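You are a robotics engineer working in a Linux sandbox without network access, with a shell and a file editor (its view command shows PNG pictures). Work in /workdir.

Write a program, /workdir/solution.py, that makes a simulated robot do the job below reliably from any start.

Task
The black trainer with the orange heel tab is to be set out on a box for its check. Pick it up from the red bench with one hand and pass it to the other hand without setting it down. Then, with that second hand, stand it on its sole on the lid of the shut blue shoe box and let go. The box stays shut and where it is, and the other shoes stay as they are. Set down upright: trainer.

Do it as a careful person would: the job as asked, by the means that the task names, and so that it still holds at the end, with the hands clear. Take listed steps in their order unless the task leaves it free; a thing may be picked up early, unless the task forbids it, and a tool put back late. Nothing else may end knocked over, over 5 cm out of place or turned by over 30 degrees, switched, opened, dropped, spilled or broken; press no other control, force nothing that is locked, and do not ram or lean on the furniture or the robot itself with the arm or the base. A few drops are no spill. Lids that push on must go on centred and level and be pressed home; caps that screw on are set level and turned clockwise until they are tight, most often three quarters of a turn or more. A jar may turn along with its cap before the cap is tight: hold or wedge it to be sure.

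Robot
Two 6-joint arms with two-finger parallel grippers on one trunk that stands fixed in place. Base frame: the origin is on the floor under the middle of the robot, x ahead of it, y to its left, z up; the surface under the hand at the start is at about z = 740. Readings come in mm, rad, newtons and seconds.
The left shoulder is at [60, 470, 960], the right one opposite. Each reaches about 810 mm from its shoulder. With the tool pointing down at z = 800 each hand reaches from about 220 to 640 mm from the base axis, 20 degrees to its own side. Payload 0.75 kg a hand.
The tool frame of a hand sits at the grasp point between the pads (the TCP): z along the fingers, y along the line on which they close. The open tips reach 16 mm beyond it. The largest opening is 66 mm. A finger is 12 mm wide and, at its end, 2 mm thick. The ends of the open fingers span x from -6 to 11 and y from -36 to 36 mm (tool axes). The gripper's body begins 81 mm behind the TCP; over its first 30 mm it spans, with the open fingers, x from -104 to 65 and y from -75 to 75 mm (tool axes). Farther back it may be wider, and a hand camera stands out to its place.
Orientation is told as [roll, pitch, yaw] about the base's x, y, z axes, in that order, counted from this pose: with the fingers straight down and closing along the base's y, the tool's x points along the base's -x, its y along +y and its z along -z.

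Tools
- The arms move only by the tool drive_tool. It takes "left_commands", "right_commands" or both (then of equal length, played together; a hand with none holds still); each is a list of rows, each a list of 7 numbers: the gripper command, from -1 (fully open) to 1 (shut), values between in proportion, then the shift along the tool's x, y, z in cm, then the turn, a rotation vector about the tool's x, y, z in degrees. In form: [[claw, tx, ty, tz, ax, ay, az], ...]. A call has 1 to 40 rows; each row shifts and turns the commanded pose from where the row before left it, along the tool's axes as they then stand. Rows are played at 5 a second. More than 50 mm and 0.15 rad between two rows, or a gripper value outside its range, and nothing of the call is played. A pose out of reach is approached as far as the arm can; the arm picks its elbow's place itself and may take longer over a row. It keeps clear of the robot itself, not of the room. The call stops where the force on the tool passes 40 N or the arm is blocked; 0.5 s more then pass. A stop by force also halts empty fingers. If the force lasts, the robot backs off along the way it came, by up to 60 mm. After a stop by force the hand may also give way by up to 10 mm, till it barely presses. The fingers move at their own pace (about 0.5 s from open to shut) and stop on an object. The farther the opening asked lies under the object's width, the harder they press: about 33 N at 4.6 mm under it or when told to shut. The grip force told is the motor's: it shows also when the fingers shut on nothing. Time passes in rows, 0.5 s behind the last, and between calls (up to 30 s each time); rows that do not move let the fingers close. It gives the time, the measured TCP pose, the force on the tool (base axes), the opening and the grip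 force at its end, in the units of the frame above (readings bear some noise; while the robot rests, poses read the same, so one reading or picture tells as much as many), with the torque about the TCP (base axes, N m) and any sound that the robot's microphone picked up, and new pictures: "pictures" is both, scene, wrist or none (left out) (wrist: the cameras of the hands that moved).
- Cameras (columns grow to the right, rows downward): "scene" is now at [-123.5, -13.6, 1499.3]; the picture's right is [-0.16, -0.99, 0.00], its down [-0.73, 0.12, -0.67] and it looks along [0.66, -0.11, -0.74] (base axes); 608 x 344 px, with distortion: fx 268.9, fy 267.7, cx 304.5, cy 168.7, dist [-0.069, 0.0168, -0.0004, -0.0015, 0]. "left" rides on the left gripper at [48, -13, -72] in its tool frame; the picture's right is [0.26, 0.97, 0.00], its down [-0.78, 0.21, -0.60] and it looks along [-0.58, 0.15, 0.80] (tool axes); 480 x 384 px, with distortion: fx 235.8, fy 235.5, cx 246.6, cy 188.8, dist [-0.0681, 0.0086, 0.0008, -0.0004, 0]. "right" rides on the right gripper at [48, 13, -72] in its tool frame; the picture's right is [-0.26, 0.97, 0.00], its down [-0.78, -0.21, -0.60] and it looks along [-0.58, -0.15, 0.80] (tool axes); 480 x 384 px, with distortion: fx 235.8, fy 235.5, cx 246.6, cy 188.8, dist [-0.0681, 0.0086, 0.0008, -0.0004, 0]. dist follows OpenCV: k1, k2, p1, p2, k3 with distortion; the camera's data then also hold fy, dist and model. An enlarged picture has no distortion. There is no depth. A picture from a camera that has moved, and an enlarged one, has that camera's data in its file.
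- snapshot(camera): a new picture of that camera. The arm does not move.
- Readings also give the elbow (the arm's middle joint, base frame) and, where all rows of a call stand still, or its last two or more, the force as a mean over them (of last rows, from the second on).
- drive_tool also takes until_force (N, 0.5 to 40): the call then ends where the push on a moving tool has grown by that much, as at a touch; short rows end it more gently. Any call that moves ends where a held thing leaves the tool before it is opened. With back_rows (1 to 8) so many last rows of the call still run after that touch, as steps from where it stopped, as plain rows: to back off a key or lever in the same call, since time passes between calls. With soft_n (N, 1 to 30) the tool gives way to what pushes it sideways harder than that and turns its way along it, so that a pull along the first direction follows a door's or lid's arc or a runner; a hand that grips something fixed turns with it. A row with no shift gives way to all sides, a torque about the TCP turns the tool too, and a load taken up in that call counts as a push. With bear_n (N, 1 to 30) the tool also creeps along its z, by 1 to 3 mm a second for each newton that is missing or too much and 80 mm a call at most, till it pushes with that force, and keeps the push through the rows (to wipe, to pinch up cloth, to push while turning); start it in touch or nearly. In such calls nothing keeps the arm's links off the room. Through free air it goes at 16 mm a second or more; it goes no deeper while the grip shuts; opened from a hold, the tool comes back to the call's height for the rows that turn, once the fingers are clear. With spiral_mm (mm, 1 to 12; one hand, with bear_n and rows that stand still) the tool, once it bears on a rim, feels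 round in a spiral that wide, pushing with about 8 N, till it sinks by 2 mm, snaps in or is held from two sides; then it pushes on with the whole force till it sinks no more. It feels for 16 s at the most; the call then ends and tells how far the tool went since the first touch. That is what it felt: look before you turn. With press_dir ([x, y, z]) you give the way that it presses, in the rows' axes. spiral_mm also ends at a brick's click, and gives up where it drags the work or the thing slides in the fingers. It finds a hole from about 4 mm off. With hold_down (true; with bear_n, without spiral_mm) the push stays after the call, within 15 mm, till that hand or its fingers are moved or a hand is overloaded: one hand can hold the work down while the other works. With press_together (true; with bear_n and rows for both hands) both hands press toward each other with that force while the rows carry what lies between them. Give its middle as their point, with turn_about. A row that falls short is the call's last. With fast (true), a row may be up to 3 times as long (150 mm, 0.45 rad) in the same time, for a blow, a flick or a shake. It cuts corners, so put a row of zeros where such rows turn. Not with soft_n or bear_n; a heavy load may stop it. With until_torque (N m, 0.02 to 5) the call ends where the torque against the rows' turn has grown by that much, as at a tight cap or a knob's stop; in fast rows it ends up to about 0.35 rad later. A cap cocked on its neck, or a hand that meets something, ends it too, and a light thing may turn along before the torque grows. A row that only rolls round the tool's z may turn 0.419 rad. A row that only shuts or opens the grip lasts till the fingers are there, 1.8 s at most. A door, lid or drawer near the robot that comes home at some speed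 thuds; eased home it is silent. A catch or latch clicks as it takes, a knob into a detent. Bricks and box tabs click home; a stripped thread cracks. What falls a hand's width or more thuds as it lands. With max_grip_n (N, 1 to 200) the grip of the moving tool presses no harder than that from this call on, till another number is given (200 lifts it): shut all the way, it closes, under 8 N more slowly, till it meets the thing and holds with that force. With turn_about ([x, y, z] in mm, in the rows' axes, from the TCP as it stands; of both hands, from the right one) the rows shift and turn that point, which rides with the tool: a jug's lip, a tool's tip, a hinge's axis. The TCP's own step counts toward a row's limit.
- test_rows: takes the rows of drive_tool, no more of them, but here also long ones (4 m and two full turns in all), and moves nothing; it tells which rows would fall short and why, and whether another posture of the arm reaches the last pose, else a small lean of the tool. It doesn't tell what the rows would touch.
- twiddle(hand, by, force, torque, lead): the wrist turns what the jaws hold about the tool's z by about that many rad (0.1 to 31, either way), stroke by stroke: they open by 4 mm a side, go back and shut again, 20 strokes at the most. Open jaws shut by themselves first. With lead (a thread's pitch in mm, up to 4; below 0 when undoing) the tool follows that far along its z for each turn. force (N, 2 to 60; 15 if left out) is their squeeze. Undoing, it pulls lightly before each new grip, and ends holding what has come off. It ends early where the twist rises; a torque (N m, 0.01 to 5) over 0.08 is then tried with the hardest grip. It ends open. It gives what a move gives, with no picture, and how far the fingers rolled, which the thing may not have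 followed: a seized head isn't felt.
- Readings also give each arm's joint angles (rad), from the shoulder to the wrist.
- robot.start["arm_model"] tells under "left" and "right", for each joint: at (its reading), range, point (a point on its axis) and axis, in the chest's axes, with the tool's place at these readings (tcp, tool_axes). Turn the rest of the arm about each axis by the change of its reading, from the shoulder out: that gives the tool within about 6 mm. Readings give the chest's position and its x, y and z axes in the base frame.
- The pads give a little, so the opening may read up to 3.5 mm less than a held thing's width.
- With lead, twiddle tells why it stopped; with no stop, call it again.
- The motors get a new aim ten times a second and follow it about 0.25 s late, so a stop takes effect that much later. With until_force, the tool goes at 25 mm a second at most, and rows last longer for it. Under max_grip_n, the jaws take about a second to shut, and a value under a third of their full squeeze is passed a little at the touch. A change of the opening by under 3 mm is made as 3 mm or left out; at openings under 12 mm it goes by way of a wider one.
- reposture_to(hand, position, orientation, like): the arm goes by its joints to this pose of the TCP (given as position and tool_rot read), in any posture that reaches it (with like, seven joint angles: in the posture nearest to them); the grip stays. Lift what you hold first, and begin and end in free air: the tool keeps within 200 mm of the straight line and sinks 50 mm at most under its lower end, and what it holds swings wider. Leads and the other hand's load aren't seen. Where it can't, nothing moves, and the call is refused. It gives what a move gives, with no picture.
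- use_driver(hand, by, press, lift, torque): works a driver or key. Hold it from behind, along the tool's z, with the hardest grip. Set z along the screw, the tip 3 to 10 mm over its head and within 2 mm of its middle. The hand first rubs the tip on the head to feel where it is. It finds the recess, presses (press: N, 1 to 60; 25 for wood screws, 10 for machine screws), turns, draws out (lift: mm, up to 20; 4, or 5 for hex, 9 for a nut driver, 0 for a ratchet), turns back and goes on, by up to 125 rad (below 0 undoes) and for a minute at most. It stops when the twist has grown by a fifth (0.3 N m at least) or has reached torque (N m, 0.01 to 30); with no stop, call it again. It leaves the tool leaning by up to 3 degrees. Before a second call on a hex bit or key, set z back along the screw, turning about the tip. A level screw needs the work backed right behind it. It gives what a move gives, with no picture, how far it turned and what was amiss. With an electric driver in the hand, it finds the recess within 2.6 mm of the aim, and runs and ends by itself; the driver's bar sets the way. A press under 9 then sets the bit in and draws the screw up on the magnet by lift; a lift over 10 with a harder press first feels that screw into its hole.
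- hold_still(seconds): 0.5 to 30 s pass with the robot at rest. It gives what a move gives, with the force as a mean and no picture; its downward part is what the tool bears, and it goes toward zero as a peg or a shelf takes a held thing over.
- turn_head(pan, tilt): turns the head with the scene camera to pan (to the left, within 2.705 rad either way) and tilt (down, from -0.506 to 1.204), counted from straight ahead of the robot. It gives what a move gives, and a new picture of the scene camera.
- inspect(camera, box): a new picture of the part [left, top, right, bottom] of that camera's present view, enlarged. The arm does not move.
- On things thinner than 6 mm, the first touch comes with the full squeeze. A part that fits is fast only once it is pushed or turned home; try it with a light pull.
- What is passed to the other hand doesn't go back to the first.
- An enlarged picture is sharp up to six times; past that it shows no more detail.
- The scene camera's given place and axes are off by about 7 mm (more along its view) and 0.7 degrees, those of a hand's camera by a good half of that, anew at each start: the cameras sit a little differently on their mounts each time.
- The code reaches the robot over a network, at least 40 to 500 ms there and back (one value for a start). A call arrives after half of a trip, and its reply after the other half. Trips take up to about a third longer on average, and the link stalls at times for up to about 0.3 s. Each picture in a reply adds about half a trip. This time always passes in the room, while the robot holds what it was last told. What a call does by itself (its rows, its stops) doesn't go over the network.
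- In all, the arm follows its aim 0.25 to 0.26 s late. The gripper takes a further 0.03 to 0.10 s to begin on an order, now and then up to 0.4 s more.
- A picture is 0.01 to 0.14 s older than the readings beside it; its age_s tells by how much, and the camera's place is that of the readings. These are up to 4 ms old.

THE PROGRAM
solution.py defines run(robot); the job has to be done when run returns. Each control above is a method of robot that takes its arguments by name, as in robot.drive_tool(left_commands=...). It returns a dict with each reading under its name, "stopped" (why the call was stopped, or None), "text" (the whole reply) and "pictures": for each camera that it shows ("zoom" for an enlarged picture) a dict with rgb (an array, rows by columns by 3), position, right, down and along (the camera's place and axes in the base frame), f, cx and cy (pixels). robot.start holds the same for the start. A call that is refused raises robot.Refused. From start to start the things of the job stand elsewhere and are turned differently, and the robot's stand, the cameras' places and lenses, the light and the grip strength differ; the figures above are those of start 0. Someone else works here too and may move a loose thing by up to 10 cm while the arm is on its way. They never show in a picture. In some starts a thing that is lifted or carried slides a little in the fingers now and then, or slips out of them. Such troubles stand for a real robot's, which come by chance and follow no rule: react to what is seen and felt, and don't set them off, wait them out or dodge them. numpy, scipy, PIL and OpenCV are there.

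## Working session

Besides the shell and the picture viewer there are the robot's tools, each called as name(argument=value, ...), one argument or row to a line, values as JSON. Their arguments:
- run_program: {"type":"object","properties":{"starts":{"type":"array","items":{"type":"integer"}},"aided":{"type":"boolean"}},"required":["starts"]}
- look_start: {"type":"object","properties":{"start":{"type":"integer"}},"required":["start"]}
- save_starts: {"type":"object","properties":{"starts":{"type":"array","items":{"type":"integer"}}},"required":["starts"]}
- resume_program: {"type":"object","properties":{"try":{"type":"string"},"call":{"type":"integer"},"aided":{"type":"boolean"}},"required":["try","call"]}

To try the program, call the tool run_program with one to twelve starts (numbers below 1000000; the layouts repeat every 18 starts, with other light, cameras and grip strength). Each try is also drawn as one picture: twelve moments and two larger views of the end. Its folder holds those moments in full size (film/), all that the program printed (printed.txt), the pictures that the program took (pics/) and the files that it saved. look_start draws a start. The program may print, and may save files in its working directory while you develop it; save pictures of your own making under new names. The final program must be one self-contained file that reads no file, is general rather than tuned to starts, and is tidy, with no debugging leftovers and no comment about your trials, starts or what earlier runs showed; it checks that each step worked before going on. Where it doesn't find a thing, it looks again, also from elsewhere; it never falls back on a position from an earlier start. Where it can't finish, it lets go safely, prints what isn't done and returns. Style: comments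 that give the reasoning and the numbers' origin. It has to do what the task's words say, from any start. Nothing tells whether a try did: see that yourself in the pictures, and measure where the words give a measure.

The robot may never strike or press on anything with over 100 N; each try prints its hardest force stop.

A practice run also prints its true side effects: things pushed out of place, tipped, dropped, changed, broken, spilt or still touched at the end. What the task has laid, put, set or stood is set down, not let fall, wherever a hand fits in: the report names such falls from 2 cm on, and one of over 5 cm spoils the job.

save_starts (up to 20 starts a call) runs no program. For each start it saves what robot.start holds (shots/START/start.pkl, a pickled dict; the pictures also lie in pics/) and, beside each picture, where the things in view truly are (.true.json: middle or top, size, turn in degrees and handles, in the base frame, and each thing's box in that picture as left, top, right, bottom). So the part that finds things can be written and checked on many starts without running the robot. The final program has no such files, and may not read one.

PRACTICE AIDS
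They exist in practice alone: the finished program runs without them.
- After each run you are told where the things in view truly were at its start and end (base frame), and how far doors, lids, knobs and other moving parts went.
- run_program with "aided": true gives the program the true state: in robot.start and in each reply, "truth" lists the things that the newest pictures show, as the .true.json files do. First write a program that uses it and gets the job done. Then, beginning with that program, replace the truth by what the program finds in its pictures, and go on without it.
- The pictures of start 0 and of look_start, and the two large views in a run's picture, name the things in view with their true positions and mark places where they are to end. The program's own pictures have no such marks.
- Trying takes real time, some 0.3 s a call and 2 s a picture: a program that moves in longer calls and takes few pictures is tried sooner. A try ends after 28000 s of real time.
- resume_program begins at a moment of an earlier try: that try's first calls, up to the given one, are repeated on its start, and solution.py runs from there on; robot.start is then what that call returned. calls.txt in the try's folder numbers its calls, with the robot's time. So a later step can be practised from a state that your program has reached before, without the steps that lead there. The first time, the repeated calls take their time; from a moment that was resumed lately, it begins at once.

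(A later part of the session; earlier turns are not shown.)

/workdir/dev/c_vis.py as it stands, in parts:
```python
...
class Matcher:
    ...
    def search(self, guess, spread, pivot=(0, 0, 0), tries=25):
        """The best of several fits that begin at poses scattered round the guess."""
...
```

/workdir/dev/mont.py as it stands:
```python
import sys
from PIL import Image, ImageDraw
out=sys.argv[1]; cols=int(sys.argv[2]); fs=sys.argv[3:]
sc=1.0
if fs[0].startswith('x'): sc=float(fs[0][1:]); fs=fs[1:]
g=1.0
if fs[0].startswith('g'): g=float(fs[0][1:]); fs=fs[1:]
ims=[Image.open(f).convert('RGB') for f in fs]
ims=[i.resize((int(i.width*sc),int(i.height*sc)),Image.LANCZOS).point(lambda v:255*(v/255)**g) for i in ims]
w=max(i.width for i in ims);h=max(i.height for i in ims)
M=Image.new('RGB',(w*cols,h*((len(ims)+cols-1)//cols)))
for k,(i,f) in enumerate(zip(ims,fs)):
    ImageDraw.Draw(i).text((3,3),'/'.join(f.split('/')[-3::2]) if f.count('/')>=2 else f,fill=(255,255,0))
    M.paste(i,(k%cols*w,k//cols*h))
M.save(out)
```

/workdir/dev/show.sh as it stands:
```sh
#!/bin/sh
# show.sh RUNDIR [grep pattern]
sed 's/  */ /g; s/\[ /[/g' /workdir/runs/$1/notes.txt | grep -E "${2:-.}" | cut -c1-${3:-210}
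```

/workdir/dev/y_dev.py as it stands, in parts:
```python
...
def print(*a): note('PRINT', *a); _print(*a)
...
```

```bash
cd /workdir && dev/show.sh 021_start39 "^\[(7[0-9]|8[0-9]|9[0-9]|10[0-6]|15[5-9]|16[0-9]|17[0-2])\]" 200; echo; dev/show.sh 021_start52 "^\[(1[3-9]|2[0-9]|4[4-9]|5[0-9]|6[0-3])\]" 200
```

```text
[71] follow l 8 [-1.1 -1.2 2.3 0.2 0.1 -0. ] short [0.2 -0.2 -0. -0.1 0. 0.2] [0.4 -1. -0.2 0.6 -0.3 -0.2] [-0.7 0.8 -0.1 -0.5 0.3 0. ]
[71] m021 shoe 64 1.00 [392.1 60. 734.2] ypr [143.1 1.5 -0.5] moved [1.7 -1.1 -0.6 0.3 0.2 -0.1] 
[71] miss (0, 0, -95) [-2.8 1. 2.2 0.4 0.4 -0. ]
[74] follow l 5 [-4. -1.3 2.4 0.2 0.2 0.4] short [0.4 -0.5 0.5 -0.3 -0.3 0.2] [0.4 -1. 0.2 0.5 -0.5 -0.2] [-0.4 0.5 -0.1 -0.5 0.3 0.1]
[74] m022 shoe 61 0.97 [392.8 59.6 731.6] ypr [143.2 2. -0.3] moved [-0.3 -0.5 -1.6 0.2 0.5 0.1] 
[74] miss (-2, 0, -60) [-4.6 -0.6 0.8 0.6 0.3 0.5]
[75] follow l 1 [-2.3 -3.6 8.7 0.7 0.2 0.2] short [0.2 -1.1 0.5 -0.1 -0.1 0.1] [0.4 -1.7 0.2 0.4 -0.6 -0.1] [-0.3 0.5 0.2 -0.5 0.3 0.1]
[75] m023 shoe 65 0.93 [392.8 59.5 731.2] ypr [143.3 2.2 -0.1] moved [0.1 -0.4 0.1 0.2 0.2 0.1] 
[75] miss (-2, 0, -60) [-2.9 -3.3 8.8 0.9 0.4 0.4]
[77] follow l 2 [-1.8 -2.6 3.4 0.3 0.3 0.4] short [0.3 -0.2 -0.2 -0.3 0.1 0. ] [0.4 -1.8 0.2 0.2 -0.5 -0.1] [-0.1 0.5 0. -0.5 0.3 0.2]
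[77] m024 shoe 61 0.92 [392.4 59.4 731.5] ypr [143.5 2.3 -0. ] moved [0.3 -0.2 0.5 0.1 0.1 0.2] 
[77] miss (-2, 0, -60) [-2. -2.3 3.9 0.4 0.3 0.7]
[79] follow l 4 [-1.3 0.4 -2.6 -0. -0.1 0. ] short [0.1 0.2 0.1 0. -0.3 0.1] [0.4 -1.8 0.2 0.2 -0.7 -0.1] [-0. 0.6 0. -0.5 0.3 0.2]
[79] m025 shoe 71 0.93 [392.5 59.7 732.1] ypr [143.3 2.6 0.1] moved [0.4 0.1 1.3 0.2 0.3 -0.3] 
[79] miss (-2, 0, -32) [-1.4 0.8 -1.2 0.3 0.2 -0.2]
[82] follow l 5 [2.4 2. -5.5 -0.1 0.1 0.2] short [-0.2 0.7 -0.2 -0. -0.3 -0.4] [0.4 -1.8 0.1 0.2 -0.9 -0.1] [-0.1 1. 0. -0.5 0.3 -0.1]
[82] m026 shoe 94 0.82 [391.4 60.8 737.6] ypr [143.3 2.1 0.3] moved [0.8 -0.4 4.5 0.2 -0.5 0. ] 
[82] miss (0, 0, 0) [1.9 1.6 -0.9 -0.6 0.3 0.3]
[88] heel 22.0
[90] follow l 4 [1. -5.4 11. 0.8 0.3 -0.3] short [-0. -0.9 -0.4 -0.1 0.5 0.4] [0.4 -2.3 -0.2 0.2 -0.9 -0.1] [-0.1 1. 0. -0.6 0.6 0.2]
[90] m027 shoe 103 0.99 [397.2 61.1 771.1] ypr [141.7 1.3 4.5] moved [-7.4 -2.9 3.7 4.4 -0.1 -2. ] 
[90] slide [-4.1 -8. 2.1 -0.1 4.8 -0.7] 21.8
[90] goal [390. 195.7 980. ] ypr [-140. -30. -0.]
[92] REPLY ["left joints allow a turn about the tool's z of: [1.745, -4.363]", 'stops so far: 1, the hardest at 40 N', 'stopped in row 3 (left hand): the force on the tool passed its limit at 40 N (th
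[92] PRINT stopped in row 3 (left hand): the force on the tool passed its limit at 40 N (the readings are from after the stop); the commanded pose is now the measured one
[92] m028 shoe 66 0.71 [392.3 65.8 769.3] ypr [141.5 6.3 3.2] moved [5.6 1.7 -2.4 -1.2 5.8 -0.6] 
[92] slide [2. 7.7 0. 5.8 -0.9 -0.4] 21.8
[92] goal [390. 215.7 980. ] ypr [-125. -30. 0.]
[96] REPLY ["left joints allow a turn about the tool's z of: [1.571, -4.363]", 'stops so far: 1, the hardest at 40 N', 'stopped in row 8 (left hand): the held thing left the tool; the commanded pose i
[96] PRINT stopped in row 8 (left hand): the held thing left the tool; the commanded pose is now the measured one
[99] follow l 8 [2.9 0.7 -5. -0.7 -0.4 -0.4] short [-0.4 1. -0.8 0.4 0.6 0. ] [0.2 -1.8 -0.6 0.2 -0.9 -0.1] [-0.1 1. 0. -0.4 0.9 0.2]
[104] follow l 19 [1.8 0.7 -1.9 1.1 -1.2 0.3] short [-1.4 0.8 -0.3 1.4 0.3 -1.6] [0.2 -1.3 -0.6 1.1 -0.9 -1. ] [-1. 1. -0.2 -0.4 1.1 0.2]
[106] m029 shoe 184 0.98 [421.9 36.7 726.5] ypr [141.5 -0.7 0.2] moved [-6.2 -9. -13.5 0.2 -0.7 -8.5] ([437.0, 42.0, 792.0], 142.0, 0, [740.0, 844.0])
[106] m030 shoe 90 0.10 [422. 22.6 741.2] ypr [-27.5 -0.2 0.2] moved [13.3 -3.2 1.2 0.2 -0.2 2.5] ([437.0, 42.0, 792.0], 142.0, 0, [740.0, 844.0])
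[106] m031 box 201 0.94 [499.2 -204.4 725.5] ypr [0.2 0.7 -0.3] moved [-1.2 -1.6 -4.5 -0. 0.3 0.1] 
[106] draw [-32.1 38.4]
[155] follow l 5 [0.8 10.1 -8.7 -1.8 -0.1 -0.5] short [-0.1 0.6 0.6 -0.3 0.6 0.5] [0.4 -1.3 1.4 0.9 -0.9 -0.2] [-0.5 0.5 1. -0.8 0.8 -0. ]
[155] m045 shoe 88 0.44 [413.6 51.1 737.6] ypr [142.5 2.7 0.2] moved [-8.4 3.5 5.5 -0.2 0.6 -0.2] 
[155] miss (0, 0, 0) [4.4 0.5 -6.3 0.7 0.2 -0.7]
[162] heel 19.8
[164] follow l 4 [1.8 -11.6 14. 2.4 0.6 -0. ] short [0. -1.7 0.6 -0.1 -1.4 0.1] [0.4 -2.3 1.8 0.9 -0.9 -0.2] [-0.5 0.5 1. -0.8 0. 0.1]
[164] m046 shoe 89 0.63 [410.3 56.8 767.7] ypr [140.9 -0.6 3.7] moved [-3.4 -0.9 0.4 4.1 -0.9 -1.8] 
[164] slide [-2.2 -3.6 -0.3 -1. 4.4 -0.3] 19.8
[164] goal [390. 175.7 980. ] ypr [-140. -30. -0.]
[167] REPLY ["left joints allow a turn about the tool's z of: [1.571, -4.363]", 'stops so far: 2, the hardest at 40 N', 'stopped in row 3 (left hand): the force on the tool passed its limit at 40 N (t
[167] PRINT stopped in row 3 (left hand): the force on the tool passed its limit at 40 N (the readings are from after the stop); the commanded pose is now the measured one
[167] m047 shoe 70 0.88 [412.1 62.4 749.1] ypr [140.1 6.1 4.8] moved [-0.3 -3.9 -2. 1.3 8.6 -1.4] 
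[167] slide [-4.4 3.1 -1.7 8.6 1.9 -0.3] 20.5
[167] goal [390. 215.7 980. ] ypr [-125. -30. 0.]

[14] follow l 10 [1.4 2.6 -2. 0.3 0.4 0.2] short [-0.1 0.7 -0.5 0.4 0. -0.2] [-0.1 -0.7 -0.3 0.3 0. -0.1] [-0.6 0.4 -0.1 0.4 0.3 -0.5]
[14] m006 shoe 119 0.98 [522.9 223.8 736.5] ypr [-44.8 0.3 -1.4] moved [12.1 1.9 -4.6 -1.4 0.3 0.2] 
[17] follow l 10 [2.4 0.1 -2.9 0.3 -0.1 0.1] short [0.3 0.4 -0.1 0.1 -0. 0.1] [-0.1 -0.7 -0.3 0.3 -0. -0.1] [-0.4 0.7 -0.2 0.5 0.3 -0.4]
[17] m007 shoe 57 0.51 [513.9 225.6 731.4] ypr [-45.5 0.8 -2.1] moved [-7.1 -2.8 -4.1 -0.7 0.5 -0.7] 
[17] miss (0, 0, -95) [0.7 -4.5 -8.8 0.8 -0.6 -0.7]
[20] follow l 6 [3.6 -4.7 -9. 0.8 -0.4 0.1] short [0.7 0.3 1.2 0.1 -0.7 0.4] [-0.1 -0.7 -0.3 0.3 -0.4 -0.1] [0. 0.9 0.5 0.5 0.3 -0.2]
[20] m008 shoe 30 0.39 [511.7 230.4 727.2] ypr [-45.5 1. -1.6] moved [-4.8 1.4 -3.9 0.5 0.1 0. ] 
[20] miss (-2, 0, -60) [4.3 -8.1 -14. 0.9 0.1 0.3]
[23] follow l 3 [4.2 -7.1 -13. 2.6 -0.4 0.4] short [0.7 1.2 0.7 0.7 0.7 -0.1] [-0.1 -0.3 -0.3 0.3 -0. -0.2] [0.4 1.2 0.9 1. 0.3 -0.2]
[23] m009 shoe 31 0.39 [510.2 232. 727.3] ypr [-45.5 0.9 -1.5] moved [-2.2 -0.1 0. 0. -0. 0. ] 
[23] miss (-2, 0, -60) [4.1 -9.3 -13.6 2.6 -0.4 0.5]
[25] follow l 3 [4.2 -8. -13.7 2.5 -0.4 0.5] short [0.7 1. 1.1 0.7 0.3 -0.1] [-0.1 -0.3 -0.3 0.3 -0. -0.2] [0.8 1.8 1.6 1.4 0.5 -0.2]
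[25] m010 shoe 34 0.41 [508.6 234. 728.3] ypr [-45.4 0.8 -1.5] moved [-2.7 0.1 0.7 0. -0.1 0.1] 
[25] miss (-2, 0, -60) [4.2 -11. -13.7 2.4 -0.3 0.5]
[27] REPLY ["left joints allow a turn about the tool's z of: [4.189, -1.745]", 'stops so far: 1, the hardest at 40 N', 'stopped in row 4 (left hand): the force on the tool passed its limit at 40 N (th
[27] PRINT stopped in row 4 (left hand): the force on the tool passed its limit at 40 N (the readings are from after the stop); the commanded pose is now the measured one
[44] follow l 9 [-0.1 -4.7 4.8 1.2 0.1 -0. ] short [-0.1 -0.1 -0.8 -0.5 -0.2 0.2] [-0.2 -0.8 -0.4 0. -0.2 -0.1] [0.1 0.7 0.9 0.6 0. -0.3]
[44] m015 shoe 83 0.95 [479.8 263.9 734.6] ypr [-45.4 0.7 0.7] moved [0.9 -0.9 -2.6 -0.4 0.3 1.3] 
[44] miss (0, 0, -95) [-0.4 -6.9 2.6 0.9 0.8 1.1]
[47] follow l 5 [0.3 -3.3 1.4 0.5 0.1 0.1] short [-0.1 0.2 -0.5 -0.3 -0.1 -0. ] [-0.2 -0.8 -0.4 -0.2 -0.3 -0.1] [0.1 0.9 0.6 0.6 0. -0.3]
[47] m016 shoe 87 0.94 [480.4 263.4 732.9] ypr [-45.3 1. 0.3] moved [1.1 0.1 -1. -0.4 0.3 0.1] 
[47] miss (-2, 0, -60) [-0.4 -4.9 0.7 0.2 0.5 0.1]
[49] follow l 4 [0.4 -1.6 1.3 0.2 -0. -0. ] short [-0.1 -0. -0.2 -0.1 0. -0. ] [-0.2 -0.8 -0.4 -0.2 -0.3 -0.1] [0. 0.8 0.4 0.6 0. -0.3]
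[49] m017 shoe 90 0.94 [481.5 262.4 734.1] ypr [-45.1 1.3 0.1] moved [1.7 0. 1.9 -0.2 0.3 0.1] 
[49] miss (-2, 0, -32) [0.2 -3. 3.6 -0.1 0.2 0.1]
[51] follow l 4 [0.2 1.2 -4.8 -0.4 0.4 0.3] short [0.2 0.5 0.2 -0.1 -0.2 -0.1] [-0.2 -0.8 -0.4 -0.2 -0.4 -0.1] [0.1 1.2 0.6 0.5 0. -0.3]
[51] m018 shoe 104 0.93 [482.5 262. 735.1] ypr [-45.1 1.4 0.1] moved [1. 0.4 1.2 0. 0.1 -0. ] 
[51] miss (0, 0, 0) [-0.3 0.5 -3.3 -0.5 0.3 0.3]
[57] heel 22.1
[59] follow l 4 [-0.3 -0.7 5.6 0.9 -0. -0.2] short [0.1 -0.8 -0.1 -0.3 -0. 0.4] [-0.2 -1.3 -0.5 -0.4 -0.4 -0.1] [0.1 1.2 0.6 0.5 0. -0.1]
[59] m019 shoe 93 0.98 [473.3 271.5 765. ] ypr [-45.4 5.5 -0.7] moved [-6.5 1.8 3.4 -0.8 3.2 -0.4] 
[59] slide [-1.9 6.4 1.4 -3.2 0.7 -0.6] 22.0
[59] goal [390. 186.3 980. ] ypr [-140. -30. 0.]
```

```bash
cd /workdir && dev/show.sh 021_start50 "^\[(6[5-9]|7[0-9]|8[0-9]|9[0-9])\]" 200; echo; dev/show.sh 021_start24 "^\[(3[5-9]|4[0-9]|5[0-9]|6[0-9]|7[0-9])\]" 180
```

```text
[65] follow r 4 [0.2 -0.2 0.2 -0. 0.4 -0.4] short [-0.1 -0.2 0.4 0.6 -0.3 -0.1] [0.5 -1.3 -0.4 0.1 0.1 0.4] [-0.3 0.7 0.5 0. -0.4 -0.2]
[65] m019 shoe 277 0.73 [394.8 224.8 962.7] ypr [-124.1 -29.4 0.6] moved [2.9 -2.1 2.4 -0.3 -1. -0.8] 
[65] miss (0, 0, 0) [2.5 1.9 3.5 1. -0.4 -0.7]
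[68] toe 42.1
[72] follow l 8 [-0. -0.8 1.8 0.4 0.3 0.3] short [0. -0.2 -0.1 0.2 -0.2 -0.3] [-0.1 -1.8 -0.4 -0. -0.2 -0.2] [0.1 0.7 0.2 -0.1 0. 0.1]
[75] follow l 8 [2.3 -2. -4.4 0.4 -1.2 0. ] short [-0.3 1.1 -0.1 0.7 0. -0.2] [-0.1 -1.1 -0.4 -0. -0.1 -0.4] [-0.1 0.7 0.1 0.3 0. 0.1]
[75] m020 shoe 204 0.80 [389.7 219.6 954.6] ypr [-123.5 -32.2 2.3] moved [1.7 -1.9 -5.6 2. -2.7 0.7] 
[75] slide [2.1 -5.1 0.5 2.7 0.4 2. ] 40.1
[77] REPLY ["right joints allow a turn about the tool's z of: [4.014, -1.92]", 'stops so far: 1, the hardest at 40 N', 'stopped in row 3 (right hand): the force on the tool passed its limit at 40 N (t
[77] PRINT stopped in row 3 (right hand): the force on the tool passed its limit at 40 N (the readings are from after the stop); the commanded pose is now the measured one
[77] m021 shoe 203 0.79 [399.6 221.3 926.4] ypr [-124.7 -26.4 2.5] moved [-0.7 -0.4 -0.3 -0.2 -0.3 -0.2] 
[77] slide [0.4 -0.2 -0.7 0.3 -0.2 -0.2] 40.1
[82] follow r 15 [-4. 11.3 0.5 -0.6 -0.4 -0.3] short [-0.4 -1.1 -0. -0.1 0.5 -0.8] [0.3 -1.3 -0.4 0.1 0.1 0.4] [-0.3 0.1 0.5 -0. -0.2 -0.7]
[82] m022 shoe 192 0.74 [447.5 -33.4 952.6] ypr [-179.9 -12.3 -0.4] moved [0.6 1.7 0.6 -0.5 0.3 0.1] 
[82] slide [-1.7 0.6 0.7 -0.3 0.1 -0.5] 40.0
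[82] m023 shoe 169 0.89 [432.5 -37. 938.2] ypr [178.4 -16.3 -6.7] moved [9.3 4.9 -11.4 -6.7 -3.9 -1.9] ([459.0, -45.0, 984.0], 179.0, 17, [892.0, 1077.0])
[82] over lid [27.7 0.2 40.3 -7. -4.2 -1.4]
[82] m024 box 65 0.79 [448.7 -37.1 746.2] ypr [179.6 0.1 -0.4] moved [-0.3 0.1 -0.2 -0.4 0.1 -0. ] 
[86] follow r 2 [-1. -2. -1.5 -0.3 0.1 1.8] short [-0.1 0. 0.6 -0.7 -0.2 -1. ] [0.2 -1.3 -0. -0.3 -0.1 -0.2] [-0.3 0.1 0.5 -0. -0.2 -0.7]
[86] m025 shoe 193 0.74 [464.3 -28.6 968.7] ypr [-178.8 -8.7 5.2] moved [-0.7 -1.5 -0.3 0.6 -0.2 -0.2] 
[86] slide [1.6 -0.2 -0.7 0.2 -0.3 0.6] 40.0
[86] m026 shoe 188 0.84 [451.1 -34.8 954.8] ypr [179.4 -12.5 -0.6] moved [8.7 5.8 -10.5 -6.2 -3.9 -1.6] ([474.0, -37.0, 1001.0], -180.0, 13, [919.0, 1083.0])
[86] over lid [13.2 -2.2 60.3 -0.6 -0.5 -0.2]
[86] m027 box 62 0.78 [448.3 -37. 746.5] ypr [179.6 0. -0.4] moved [0.3 -0. 0. -0.4 0. 0. ] 
[90] follow r 4 [-0.8 -3.5 -0.1 0. -0.1 1. ] short [0.1 0.2 0.4 -0.1 0.1 -0.3] [0.2 -1.3 -0. -0.4 -0. -0.2] [-0.3 0.2 0.7 -0. -0.2 -0.9]
[90] m028 shoe 196 0.76 [464.5 -30. 935.2] ypr [-178.7 -8.2 5. ] moved [0.4 0.8 -0.2 0.1 -0. -0. ] 
[90] slide [-0.8 -0.2 0.3 0. -0. 0.1] 40.0
[90] m029 shoe 204 0.90 [450.3 -36.8 922.9] ypr [179.3 -12.6 -1.2] moved [9.8 6.5 -8.1 -6.6 -4.5 -1.9] ([474.0, -40.0, 968.0], 180.0, 12, [887.0, 1049.0])
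[90] over lid [7. -0.2 29.1 -1.3 -0.6 -0.3]
[92] follow r 3 [-1. -1.3 -0.3 -0.2 -0.2 0.5] short [0. 0.1 0.2 -0.2 0.2 -0.1] [0.2 -1.3 -0. -0.5 0.1 -0.2] [-0.2 0.3 0.8 -0. -0.1 -0.9]
[92] m030 shoe 171 0.66 [464.8 -28.3 901.7] ypr [-178.2 -8.1 6.1] moved [-0. -0.1 -0. 0.4 -0.3 0. ] 
[92] slide [0.1 0. -0. 0.3 -0. 0.4] 40.0
[92] m031 shoe 222 0.96 [446. -36.5 893.1] ypr [179.3 -12.8 -0.1] moved [14.8 7.2 -4.9 -6.7 -4.9 -2.2] ([475.0, -39.0, 935.0], -180.0, 12, [855.0, 1016.0])
[92] over lid [5.1 -0.5 -1. -0.2 -0.8 -0.2]
[92] tip [82.5 0.2 50.7] 5.971246850149539
[97] follow r 9 [-1. -5. -1.9 1. -0.7 0. ] short [0. 0.4 -0.2 1.1 0.6 -0.4] [0.2 -1.1 -0.2 -0.5 0.1 -0.5] [-0.2 0.3 0.8 0.6 0.2 -0.9]
[99] follow r 3 [-2.3 -4.6 -4.7 0.6 -0.8 -0.3] short [-0.2 0.6 0.1 0.4 0.3 0.4] [0.2 -1.1 -0.2 -0.5 0.3 -0.5] [-0.3 0.6 0.9 0.9 0.2 -0.7]
[99] rolled [-2.3 -4.6 -4.7 0.6 -0.8 -0.3] 64.3 [-2.1, -6.3, 1.6] 5.1
[99] m032 shoe 212 0.81 [458.8 -29.7 877.1] ypr [-176.8 0. 4.4] moved [2.3 -0. 9.7 -1.8 -4.6 0.4] 
[99] wrist [103. -2.8 28. ] ypr [90.9 0.8 -136.7]
[99] m033 shoe 177 0.73 [440.5 -35.2 871.6] ypr [179. -3.2 -1.5] moved [2.3 -1.3 5.2 -1.5 -3.2 -0.4] ([456.0, -39.0, 916.0], 179.0, 3, [858.0, 974.0])
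[99] over lid [7.9 -1.8 5.2 -1.5 -3.2 -0.6]

[38] heel 18.3
[40] follow l 4 [-0.9 -3.1 6.4 1. -0.1 -0.3] short [0. -0.8 -0.6 -0.2 0.3 0.6] [-0.1 -1. -0.4 0.1 -0. -0.2] [0.2 0.7 0.4 0.4 0.2 0.1]
[40] m011 shoe 83 0.93 [390.8 309.4 767.4] ypr [-39.8 3.5 1.7] moved [-2.8 3.4 0.7 0.5 1.6 -0.9] 
[40] slide [-3.2 2.6 -0.2 -1.6 -0.7 -0.7] 18.3
[40] goal [390. 164.7 980. ] ypr [-140. -30. -0.]
[55] follow l 63 [-1.3 -5.6 10.5 -0.5 -1.3 -0.5] short [-0.2 -1.3 -0.1 -0.3 -0.1 -0.1] [-0.1 -1.7 -0.4 -0.1 -0.1 -0.2] [0.1 0.7 0.3 0.4 0.2 0.1]
[55] m012 shoe 60 0.53 [388.6 169.7 974.1] ypr [-139.7 -31.6 -2.9] moved [1.3 -0.9 1.4 -1.6 -1.1 -0.6] 
[55] slide [0.5 -0.7 1.8 1.1 1.5 -1. ] 17.6
[55] m013 shoe 291 0.78 [385. 182.4 1003. ] ypr [-142.7 -43. 2.6] moved [2.9 -10.5 1.6 3.7 -11.4 -2.4] ([419.0, 200.0, 1036.0], -142.0, 43, [903.0, 1170.0])
[63] follow r 22 [6.4 17.4 -0.3 0.2 0.1 0.1] short [-0.3 1.2 -2.1 0.3 1. -0.6] [0.7 -0.7 -1.3 -0.2 -0. 0.4] [-0.2 0.7 0. -0.4 0.5 0. ]
[63] m014 shoe 147 0.83 [388.1 181.3 992.3] ypr [-142.2 -43. 1.7] moved [-8.6 3.3 -6.7 -0.6 0. 0.4] 
[63] PRINT the way is out of the right arm's reach
[65] follow r 1 [-3. 3.4 6.9 -0.6 0.4 -0.3] short [-0.2 -0.9 0.2 0.3 -0.1 -0.1] [0.7 -1.3 -1.3 -0. -0.1 0.4] [-0.3 0.7 0.2 -0.4 0.5 -0.1]
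[71] follow r 22 [1.1 -0.9 -0.1 -0.8 -0.1 -0.4] short [0.9 0.1 -0. -0.8 -0.2 1.2] [1.2 -1.2 -1.3 -0. -0.1 0.4] [-0.3 0.7 0.2 -0.9 0.4 0.7]
[71] m015 shoe 60 0.47 [389.7 170.1 978. ] ypr [-139.5 -32.1 -4.1] moved [-0. 0.6 1. -1.3 -0.6 0.2] 
[71] slide [-1. 0.4 1. 0.6 1.3 -0. ] 17.6
[71] goal [390. 124.7 980. ] ypr [-140. -30. -0.]
[75] follow l 4 [-0.4 -2.5 1. 0.3 -0.4 -0.2] short [-0.1 -0.3 0.3 -0.4 -0.2 0.1] [-0.1 -1.8 -0.4 -0.3 -0.2 -0.2] [0.1 0.6 0.5 0.4 0.2 0.1]
[75] m016 shoe 75 0.86 [391.3 124.8 975.2] ypr [-138.5 -28.9 -3. ] moved [0.4 0.4 -0.9 -1.9 0.9 1. ] 
[75] slide [-0.9 -0.9 -0.7 -1. 2.1 0.5] 17.6
[75] m017 shoe 214 0.71 [389.9 140.3 1001.8] ypr [-142.6 -40.6 6. ] moved [-3.1 -11.4 0.8 6.6 -11.9 -3.1] ([417.0, 158.0, 1039.0], -143.0, 41, [906.0, 1173.0])
```

```bash
cd /workdir && dev/show.sh 021_start50 REPLY 900;  dev/show.sh 021_start54 "m02[0-9]|m03|over lid|rolled|wrist|slide" 220; python dev/mont.py /tmp/m.png 3 runs/021_start54/m0{21,24,26,27,28,30}.jpg runs/021_start39/m04{4,5,6}.jpg; ls runs/021_start50/film
```

```text
[77] REPLY ["right joints allow a turn about the tool's z of: [4.014, -1.92]", 'stops so far: 1, the hardest at 40 N', 'stopped in row 3 (right hand): the force on the tool passed its limit at 40 N (the readings are from after the stop); the commanded pose is now the measured one']
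[36] slide [-0.8 -9. -0. -1.5 0.9 2.2] 21.1
[44] slide [1.3 0.3 0.3 -0.8 0.3 -0. ] 20.5
[71] slide [-2.5 -4.2 -1.5 5.7 3.7 -2.9] 39.7
[77] slide [-8. 5.9 -1.4 12.8 3.4 0.6] 39.7
[77] m020 shoe 103 0.58 [514.5 -170. 952.4] ypr [179.4 -24.4 -1.6] moved [-1. 6. 8.8 -2. 1.9 -2.7] ([521.0, -161.0, 989.0], -179.0, 18, [895.0, 1083.0])
[77] over lid [16. 9.5 50.6 -1.6 -12.4 -0.1]
[77] m021 box 78 0.95 [514.6 -160.3 755.6] ypr [179.2 0.2 0.2] moved [2.3 -0.2 2.7 0.2 0.2 -0.1] 
[81] m022 shoe 332 0.72 [513.2 -163.1 942.3] ypr [175.6 -15.9 2.3] moved [-1.4 1.4 -2. -0.3 -1.3 -5.8] 
[81] slide [0.6 -1.8 -1.7 1.6 -5.7 0.7] 39.7
[81] m023 shoe 167 0.71 [509.4 -165.5 954. ] ypr [178.4 -6.6 -1.5] moved [11.1 9. -4.7 -3.3 9.3 2.7] ([518.0, -157.0, 992.0], 179.0, 7, [923.0, 1061.0])
[81] over lid [19.2 5.3 51.6 -1.6 5.4 -0.7]
[81] m024 box 60 0.94 [515.1 -160.2 755.2] ypr [179.4 0.2 0. ] moved [-0.5 -0.1 2.3 0. 0.2 0.2] 
[86] m025 shoe 336 0.73 [519. -145. 911.] ypr [-175.1 -20.9 1.7] moved [3.4 0.6 1.8 0.4 1.3 8.1] 
[86] slide [-2.4 2.1 3.6 -1.7 8. -1.1] 39.7
[86] m026 shoe 198 0.75 [516.4 -158.8 919.6] ypr [179.6 -13.1 0.2] moved [8.3 7. -4.9 -3. 7.7 -5.2] ([528.0, -149.0, 957.0], -179.0, 13, [873.0, 1040.0])
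[86] over lid [5.7 -1.4 19.3 0.3 -1.1 0.2]
[89] m027 shoe 268 0.65 [519.6 -137.3 890. ] ypr [-169.9 -19.7 -0.9] moved [1.5 -0.4 0.3 -0.3 -0.1 4.8] 
[89] slide [-1. 0.6 1.8 -0.1 4.7 -1.1] 39.7
[89] m028 shoe 186 0.83 [518.6 -161.9 896.2] ypr [179.2 -12.7 -0.3] moved [6.4 9.1 -5.5 -2.4 7.1 -10.4] ([529.0, -152.0, 935.0], -180.0, 12, [855.0, 1015.0])
[89] over lid [-1.3 1.7 -3.1 -0.4 -0.7 -0.2]
[96] rolled [-0.7 -7.7 -6.1 1.2 -0.4 -0.5] 65.9 [2.1, 4.2, 4.7] 6.5
[96] m029 shoe 211 0.83 [506.7 -157.6 879.9] ypr [175.9 -6.9 5.5] moved [8. -5.3 11.2 4.3 -0.5 -14. ] 
[96] wrist [105. -10.2 29.6] ypr [91.6 1.5 -140.7]
[96] m030 shoe 94 0.22 [503.5 -158.3 871.6] ypr [177.5 2.2 -1.5] moved [12. -3.4 -1.4 -1.5 2.2 -1.7] ([504.0, -147.0, 926.0], 177.0, 8, [856.0, 997.0])
[96] over lid [11.7 -1.7 -1.4 -1.4 2.2 -1.9]
[110] m031 shoe 192 0.95 [474.3 -160. 870.4] ypr [175.7 0.2 0.2] moved [0.3 8.2 10.4 0.2 0.2 5.7] ([474.0, -151.0, 911.0], 177.0, 0, [859.0, 963.0])
[110] m032 shoe 73 -0.06 [484.6 -162.6 868.1] ypr [-3.3 -0.1 0.4] moved [10.4 -8.9 8.1 0.4 -0.1 6.7] ([474.0, -151.0, 911.0], 177.0, 0, [859.0, 963.0])
[110] m033 box 210 0.92 [516.7 -160.5 752.9] ypr [-0.7 -0.8 -0.2] moved [-9.2 -0. 7. -0.3 -0.6 -0.3] 
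00_0s.png
01_10s.png
02_16s.png
03_29s.png
04_45s.png
05_59s.png
06_65s.png
07_77s.png
08_90s.png
09_102s.png
10_107s.png
11_116s.png
```

View /tmp/m.png

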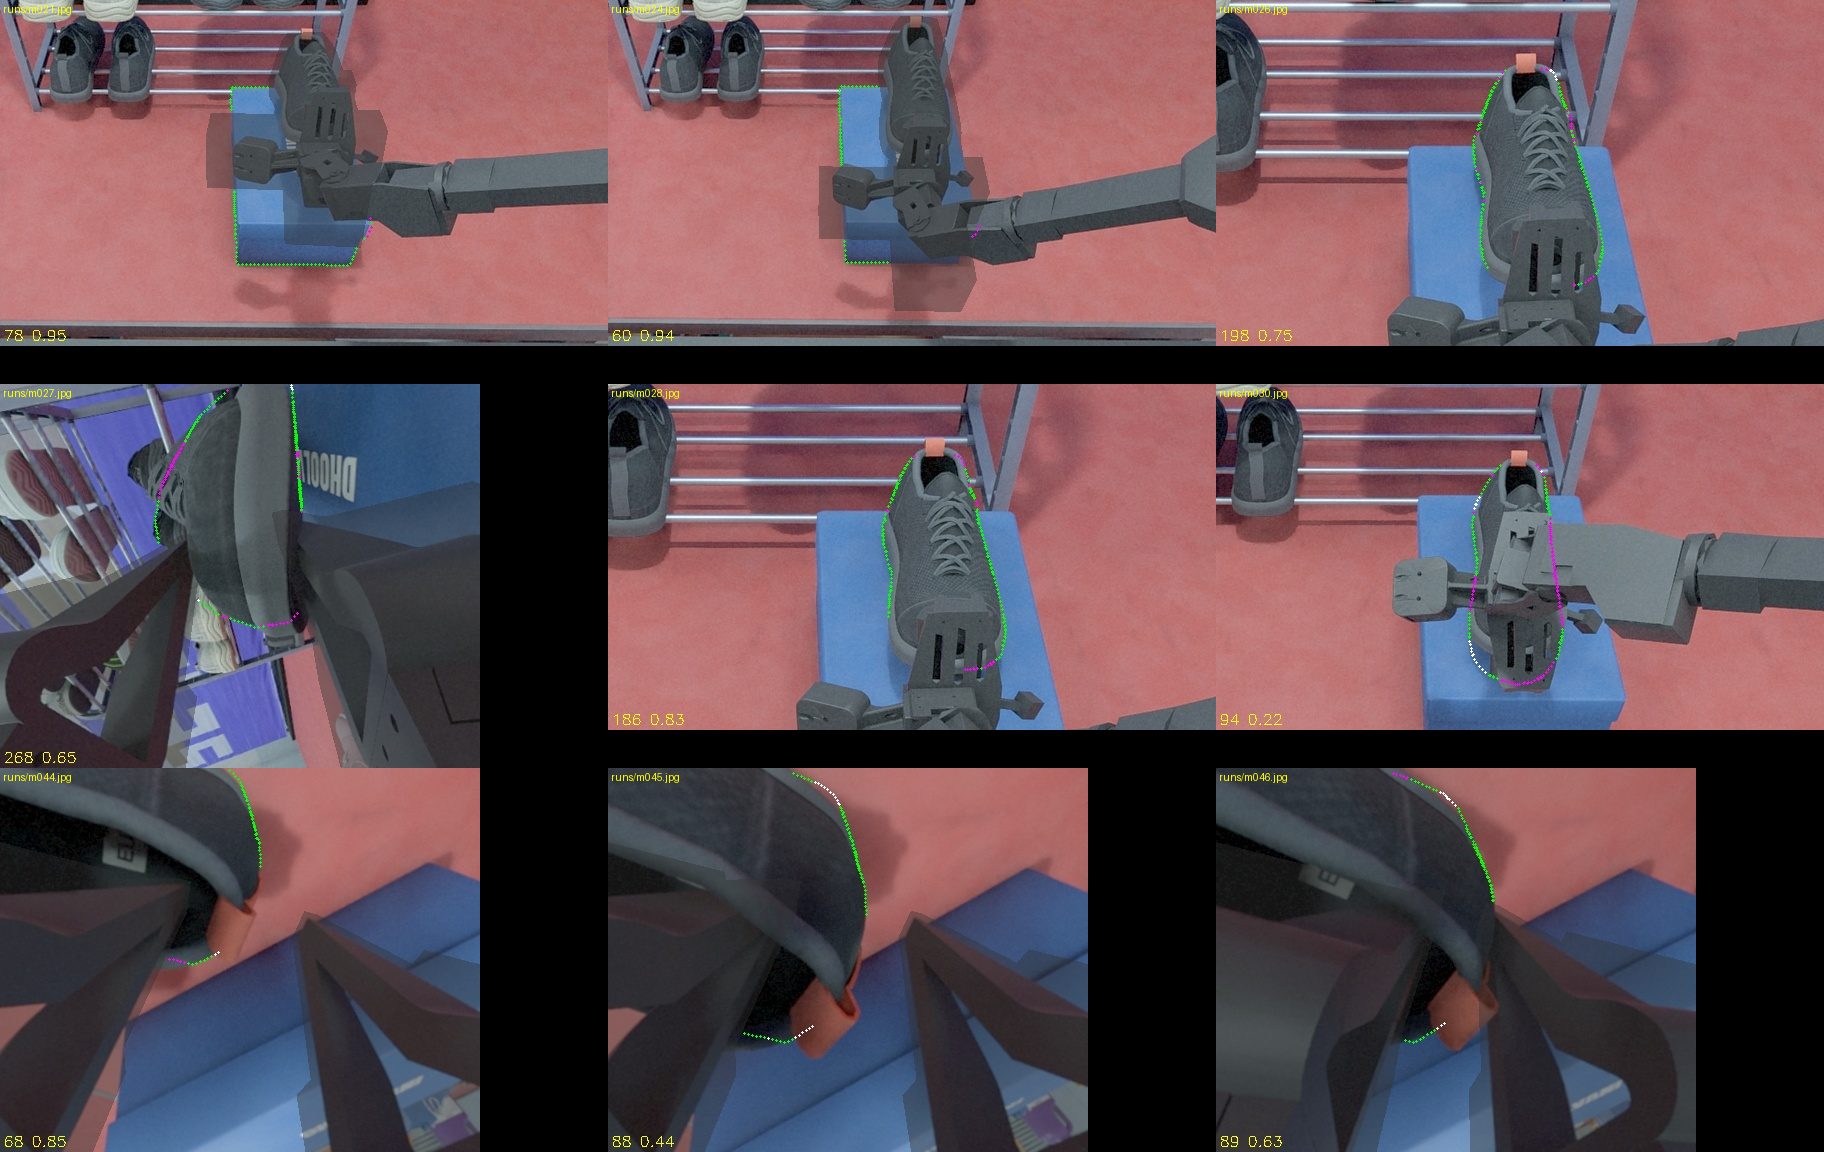

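```bash
cd /workdir && python - <<'P'
import re,glob,numpy as np,collections
D=collections.defaultdict(list)
for f in sorted(glob.glob('runs/0*/notes.txt')):
    if int(f[5:8]) not in (15,16,17,20,21): continue
    L=open(f).read().split('\n')
    for i,l in enumerate(L):
        m=re.search(r'\] miss (\(.*?\))',l)
        if m and ' shoe ' in L[i-1]:
            w=L[i-1].split(); mv=np.array(re.search(r'moved \[(.*?)\]',L[i-1])[1].split(),float)
            side=L[i-2].split()[2]
            D[side,m[1]].append((float(w[4]),f[5:-10],w[1],round(np.linalg.norm(mv[:3]),1)))
for k,v in D.items(): print(k,len(v),sorted(v)[:6],'\n     moved',sorted(v,key=lambda x:-x[3])[:3])
P
```

```text
('l', '(0, 0, -90)') 58 [(0.53, '016_start30', 'm007', np.float64(1.1)), (0.72, '016_start19', 'm007', np.float64(2.2)), (0.75, '015_start10', 'm007', np.float64(2.5)), (0.77, '017_start42', 'm007', np.float64(4.0)), (0.84, '017_start39', 'm012', np.float64(2.2)), (0.87, '015_start16', 'm007', np.float64(1.8))] 
     moved [(0.96, '016_start29', 'm007', np.float64(20.6)), (1.0, '017_start45', 'm007', np.float64(9.2)), (1.0, '016_start27', 'm007', np.float64(7.1))]
('l', '(0, 0, -50)') 57 [(0.57, '016_start30', 'm008', np.float64(0.7)), (0.72, '017_start37', 'm036', np.float64(0.4)), (0.77, '015_start10', 'm009', np.float64(0.6)), (0.78, '015_start10', 'm008', np.float64(1.7)), (0.78, '017_start37', 'm035', np.float64(1.1)), (0.83, '017_start39', 'm016', np.float64(1.9))] 
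     moved [(1.0, '017_start45', 'm008', np.float64(6.6)), (1.0, '016_start27', 'm008', np.float64(6.0)), (1.0, '017_start39', 'm013', np.float64(5.6))]
('l', '(0, 0, -24)') 35 [(0.6, '016_start30', 'm009', np.float64(0.8)), (0.7, '017_start37', 'm037', np.float64(2.2)), (0.79, '015_start10', 'm010', np.float64(0.5)), (0.87, '017_start38', 'm009', np.float64(2.6)), (0.88, '017_start42', 'm009', np.float64(1.9)), (0.9, '016_start24', 'm022', np.float64(2.2))] 
     moved [(1.0, '016_start27', 'm009', np.float64(4.5)), (0.91, '016_start23', 'm020', np.float64(4.2)), (0.91, '017_start39', 'm017', np.float64(3.9))]
('l', '(0, 0, 0)') 74 [(0.44, '021_start39', 'm045', np.float64(10.6)), (0.61, '021_start26', 'm016', np.float64(6.6)), (0.67, '021_start51', 'm010', np.float64(3.1)), (0.68, '016_start30', 'm010', np.float64(1.2)), (0.74, '017_start37', 'm038', np.float64(2.5)), (0.77, '021_start55', 'm010', np.float64(2.0))] 
     moved [(0.44, '021_start39', 'm045', np.float64(10.6)), (0.95, '021_start39', 'm036', np.float64(9.8)), (0.93, '020_start39', 'm026', np.float64(9.0))]
('r', '(40, 0, -70)') 44 [(0.54, '021_start49', 'm015', np.float64(1.6)), (0.57, '015_start13', 'm015', np.float64(1.3)), (0.66, '021_start39', 'm051', np.float64(1.3)), (0.69, '015_start16', 'm015', np.float64(3.2)), (0.69, '021_start52', 'm023', np.float64(3.3)), (0.7, '016_start30', 'm015', np.float64(1.8))] 
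     moved [(0.85, '015_start0', 'm015', np.float64(7.1)), (0.79, '021_start54', 'm015', np.float64(7.1)), (0.74, '017_start38', 'm015', np.float64(6.8))]
('r', '(15, 0, -30)') 66 [(0.48, '015_start13', 'm016', np.float64(2.2)), (0.55, '021_start49', 'm016', np.float64(1.2)), (0.59, '021_start39', 'm052', np.float64(3.3)), (0.61, '015_start10', 'm021', np.float64(1.5)), (0.61, '015_start7', 'm018', np.float64(4.7)), (0.61, '017_start36', 'm018', np.float64(3.5))] 
     moved [(0.66, '017_start46', 'm019', np.float64(6.5)), (0.74, '015_start10', 'm018', np.float64(6.4)), (0.64, '021_start50', 'm017', np.float64(6.0))]
('r', '(0, 0, 0)') 47 [(0.53, '021_start49', 'm017', np.float64(3.8)), (0.54, '021_start39', 'm053', np.float64(2.4)), (0.56, '021_start52', 'm026', np.float64(2.2)), (0.57, '015_start7', 'm019', np.float64(2.9)), (0.61, '016_start29', 'm023', np.float64(2.6)), (0.61, '021_start52', 'm027', np.float64(1.3))] 
     moved [(0.73, '021_start50', 'm019', np.float64(4.3)), (0.79, '017_start36', 'm019', np.float64(3.8)), (0.53, '021_start49', 'm017', np.float64(3.8))]
('l', '(0, 0, -40)') 30 [(0.85, '020_start24', 'm037', np.float64(3.4)), (0.88, '021_start37', 'm008', np.float64(2.3)), (0.88, '021_start55', 'm009', np.float64(1.3)), (0.89, '020_start37', 'm027', np.float64(1.7)), (0.9, '020_start37', 'm012', np.float64(1.7)), (0.9, '020_start37', 'm019', np.float64(1.8))] 
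     moved [(0.97, '020_start24', 'm008', np.float64(3.9)), (0.91, '020_start39', 'm020', np.float64(3.8)), (0.97, '020_start24', 'm021', np.float64(3.7))]
('l', '(0, 0, -95)') 14 [(0.51, '021_start52', 'm007', np.float64(8.7)), (0.86, '021_start24', 'm007', np.float64(6.0)), (0.92, '021_start51', 'm007', np.float64(5.0)), (0.95, '021_start52', 'm015', np.float64(2.9)), (0.97, '021_start53', 'm007', np.float64(1.5)), (0.97, '021_start54', 'm007', np.float64(6.9))] 
     moved [(1.0, '021_start45', 'm007', np.float64(11.6)), (0.51, '021_start52', 'm007', np.float64(8.7)), (0.98, '021_start26', 'm013', np.float64(7.1))]
('l', '(-2, 0, -60)') 20 [(0.39, '021_start52', 'm008', np.float64(6.3)), (0.39, '021_start52', 'm009', np.float64(2.2)), (0.41, '021_start52', 'm010', np.float64(2.8)), (0.85, '021_start24', 'm008', np.float64(3.0)), (0.85, '021_start51', 'm008', np.float64(1.5)), (0.88, '021_start26', 'm014', np.float64(3.6))] 
     moved [(0.39, '021_start52', 'm008', np.float64(6.3)), (1.0, '021_start45', 'm008', np.float64(5.6)), (0.95, '021_start50', 'm008', np.float64(4.0))]
('l', '(-2, 0, -32)') 14 [(0.77, '021_start26', 'm015', np.float64(2.0)), (0.85, '021_start39', 'm044', np.float64(1.1)), (0.85, '021_start51', 'm009', np.float64(0.7)), (0.86, '021_start39', 'm043', np.float64(4.2)), (0.88, '021_start24', 'm009', np.float64(1.7)), (0.93, '021_start39', 'm025', np.float64(1.4))] 
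     moved [(1.0, '021_start45', 'm010', np.float64(4.5)), (0.86, '021_start39', 'm043', np.float64(4.2)), (0.94, '021_start52', 'm017', np.float64(2.5))]
```

```bash
cd /workdir && tail -18 runs/021_start54/calls.txt; cat > solution.py <<'E'
import numpy as np
from scipy.spatial.transform import Rotation
def run(robot):
    r=robot.start
    def show(r):
        t=[t for t in robot.inspect(camera='scene',box=[200,60,500,300])['truth'] if t['name'].startswith('orange')][0]
        print(r['time'],r['right_position'],r['right_force'],r['right_width'],t['centre'],t['tilt'],[l for l in r['text'].split('\n') if not l.startswith(('left', 'right', 'chest', 'head', 'time'))])
    show(r)
    R=Rotation.from_euler('xyz',r['right_tool_rot']).as_matrix()@np.diag([-1,1,-1])
    show(robot.drive_tool(right_commands=[[1,0,0,0,0,0,0]]*10,bear_n=4,press_dir=(R.T@[0,0,-1.]).tolist()))
    show(robot.drive_tool(right_commands=[[1,0,0,0,0,0,0]]*3))
    show(robot.drive_tool(right_commands=[[-1,0,0,0,0,0,0]]*10,bear_n=4,press_dir=(R.T@[0,0,-1.]).tolist()))
    show(robot.drive_tool(right_commands=[[-1,0,0,0,0,0,0]]*3))
    show(robot.drive_tool(right_commands=[[-1,*(R.T@[-.9,0,.44]),0,0,0]]*5))
E
```

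```text
44 83.7 s inspect
45 85.7 s drive_tool
46 85.8 s snapshot
47 87.0 s inspect
48 89.0 s drive_tool
49 89.1 s snapshot
50 90.0 s inspect
51 94.3 s drive_tool
52 96.5 s drive_tool
53 96.6 s snapshot
54 96.9 s inspect
55 98.8 s drive_tool
56 101.3 s drive_tool
57 104.1 s drive_tool
58 108.4 s drive_tool
59 109.5 s turn_head
60 109.9 s inspect
61 110.6 s inspect
```

resume_program(
  try="021_start54",
  call=52,
  aided=true,
)

```text
start 54: the program ran to its end; ended at 107 s after 11 calls; force stops 0; side effects: shoe orange l is still touched; picture: runs/022_start54/film.png
truly, at the start (base frame, mm): orange-tabbed trainer middle [424.0, 211.0, 792.0], turned 105.0 degrees; box lid middle [512.0, -150.0, 842.0], turned 0.0 degrees; gym shoe middle [472.0, 448.0, 790.0], turned 0.0 degrees; shoe box middle [512.0, -150.0, 798.0], turned 0.0 degrees
truly, at the end (base frame, mm): orange-tabbed trainer middle [462.0, -149.0, 928.0], turned 177.0 degrees; box lid middle [512.0, -150.0, 842.0], turned 0.0 degrees; shoe box middle [512.0, -150.0, 798.0], turned 0.0 degrees; gym shoe middle [472.0, 448.0, 790.0], turned 0.0 degrees
96.5 [398.7, -132.6, 934.1] [2.2, 5.1, 4.8] 65.9 [504.0, -147.0, 926.0] 8 []
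99.3 [399.1, -131.2, 932.7] [2.1, 6.9, 10.1] 65.9 [504.0, -147.0, 926.0] 8 []
100.8 [399.2, -131.5, 932.5] [3.1, 5.5, 9.3] 65.9 [504.0, -147.0, 925.0] 8 []
103.6 [399.4, -131.7, 931.9] [3.3, 7.5, 8.8] 66.2 [504.0, -147.0, 925.0] 7 []
105.1 [399.5, -131.9, 931.7] [2.4, 5.3, 8.8] 66.2 [505.0, -147.0, 925.0] 7 []
106.9 [357.9, -133.9, 938.0] [10.4, 14.1, -1.2] 66.2 [462.0, -149.0, 928.0] 9 []
```

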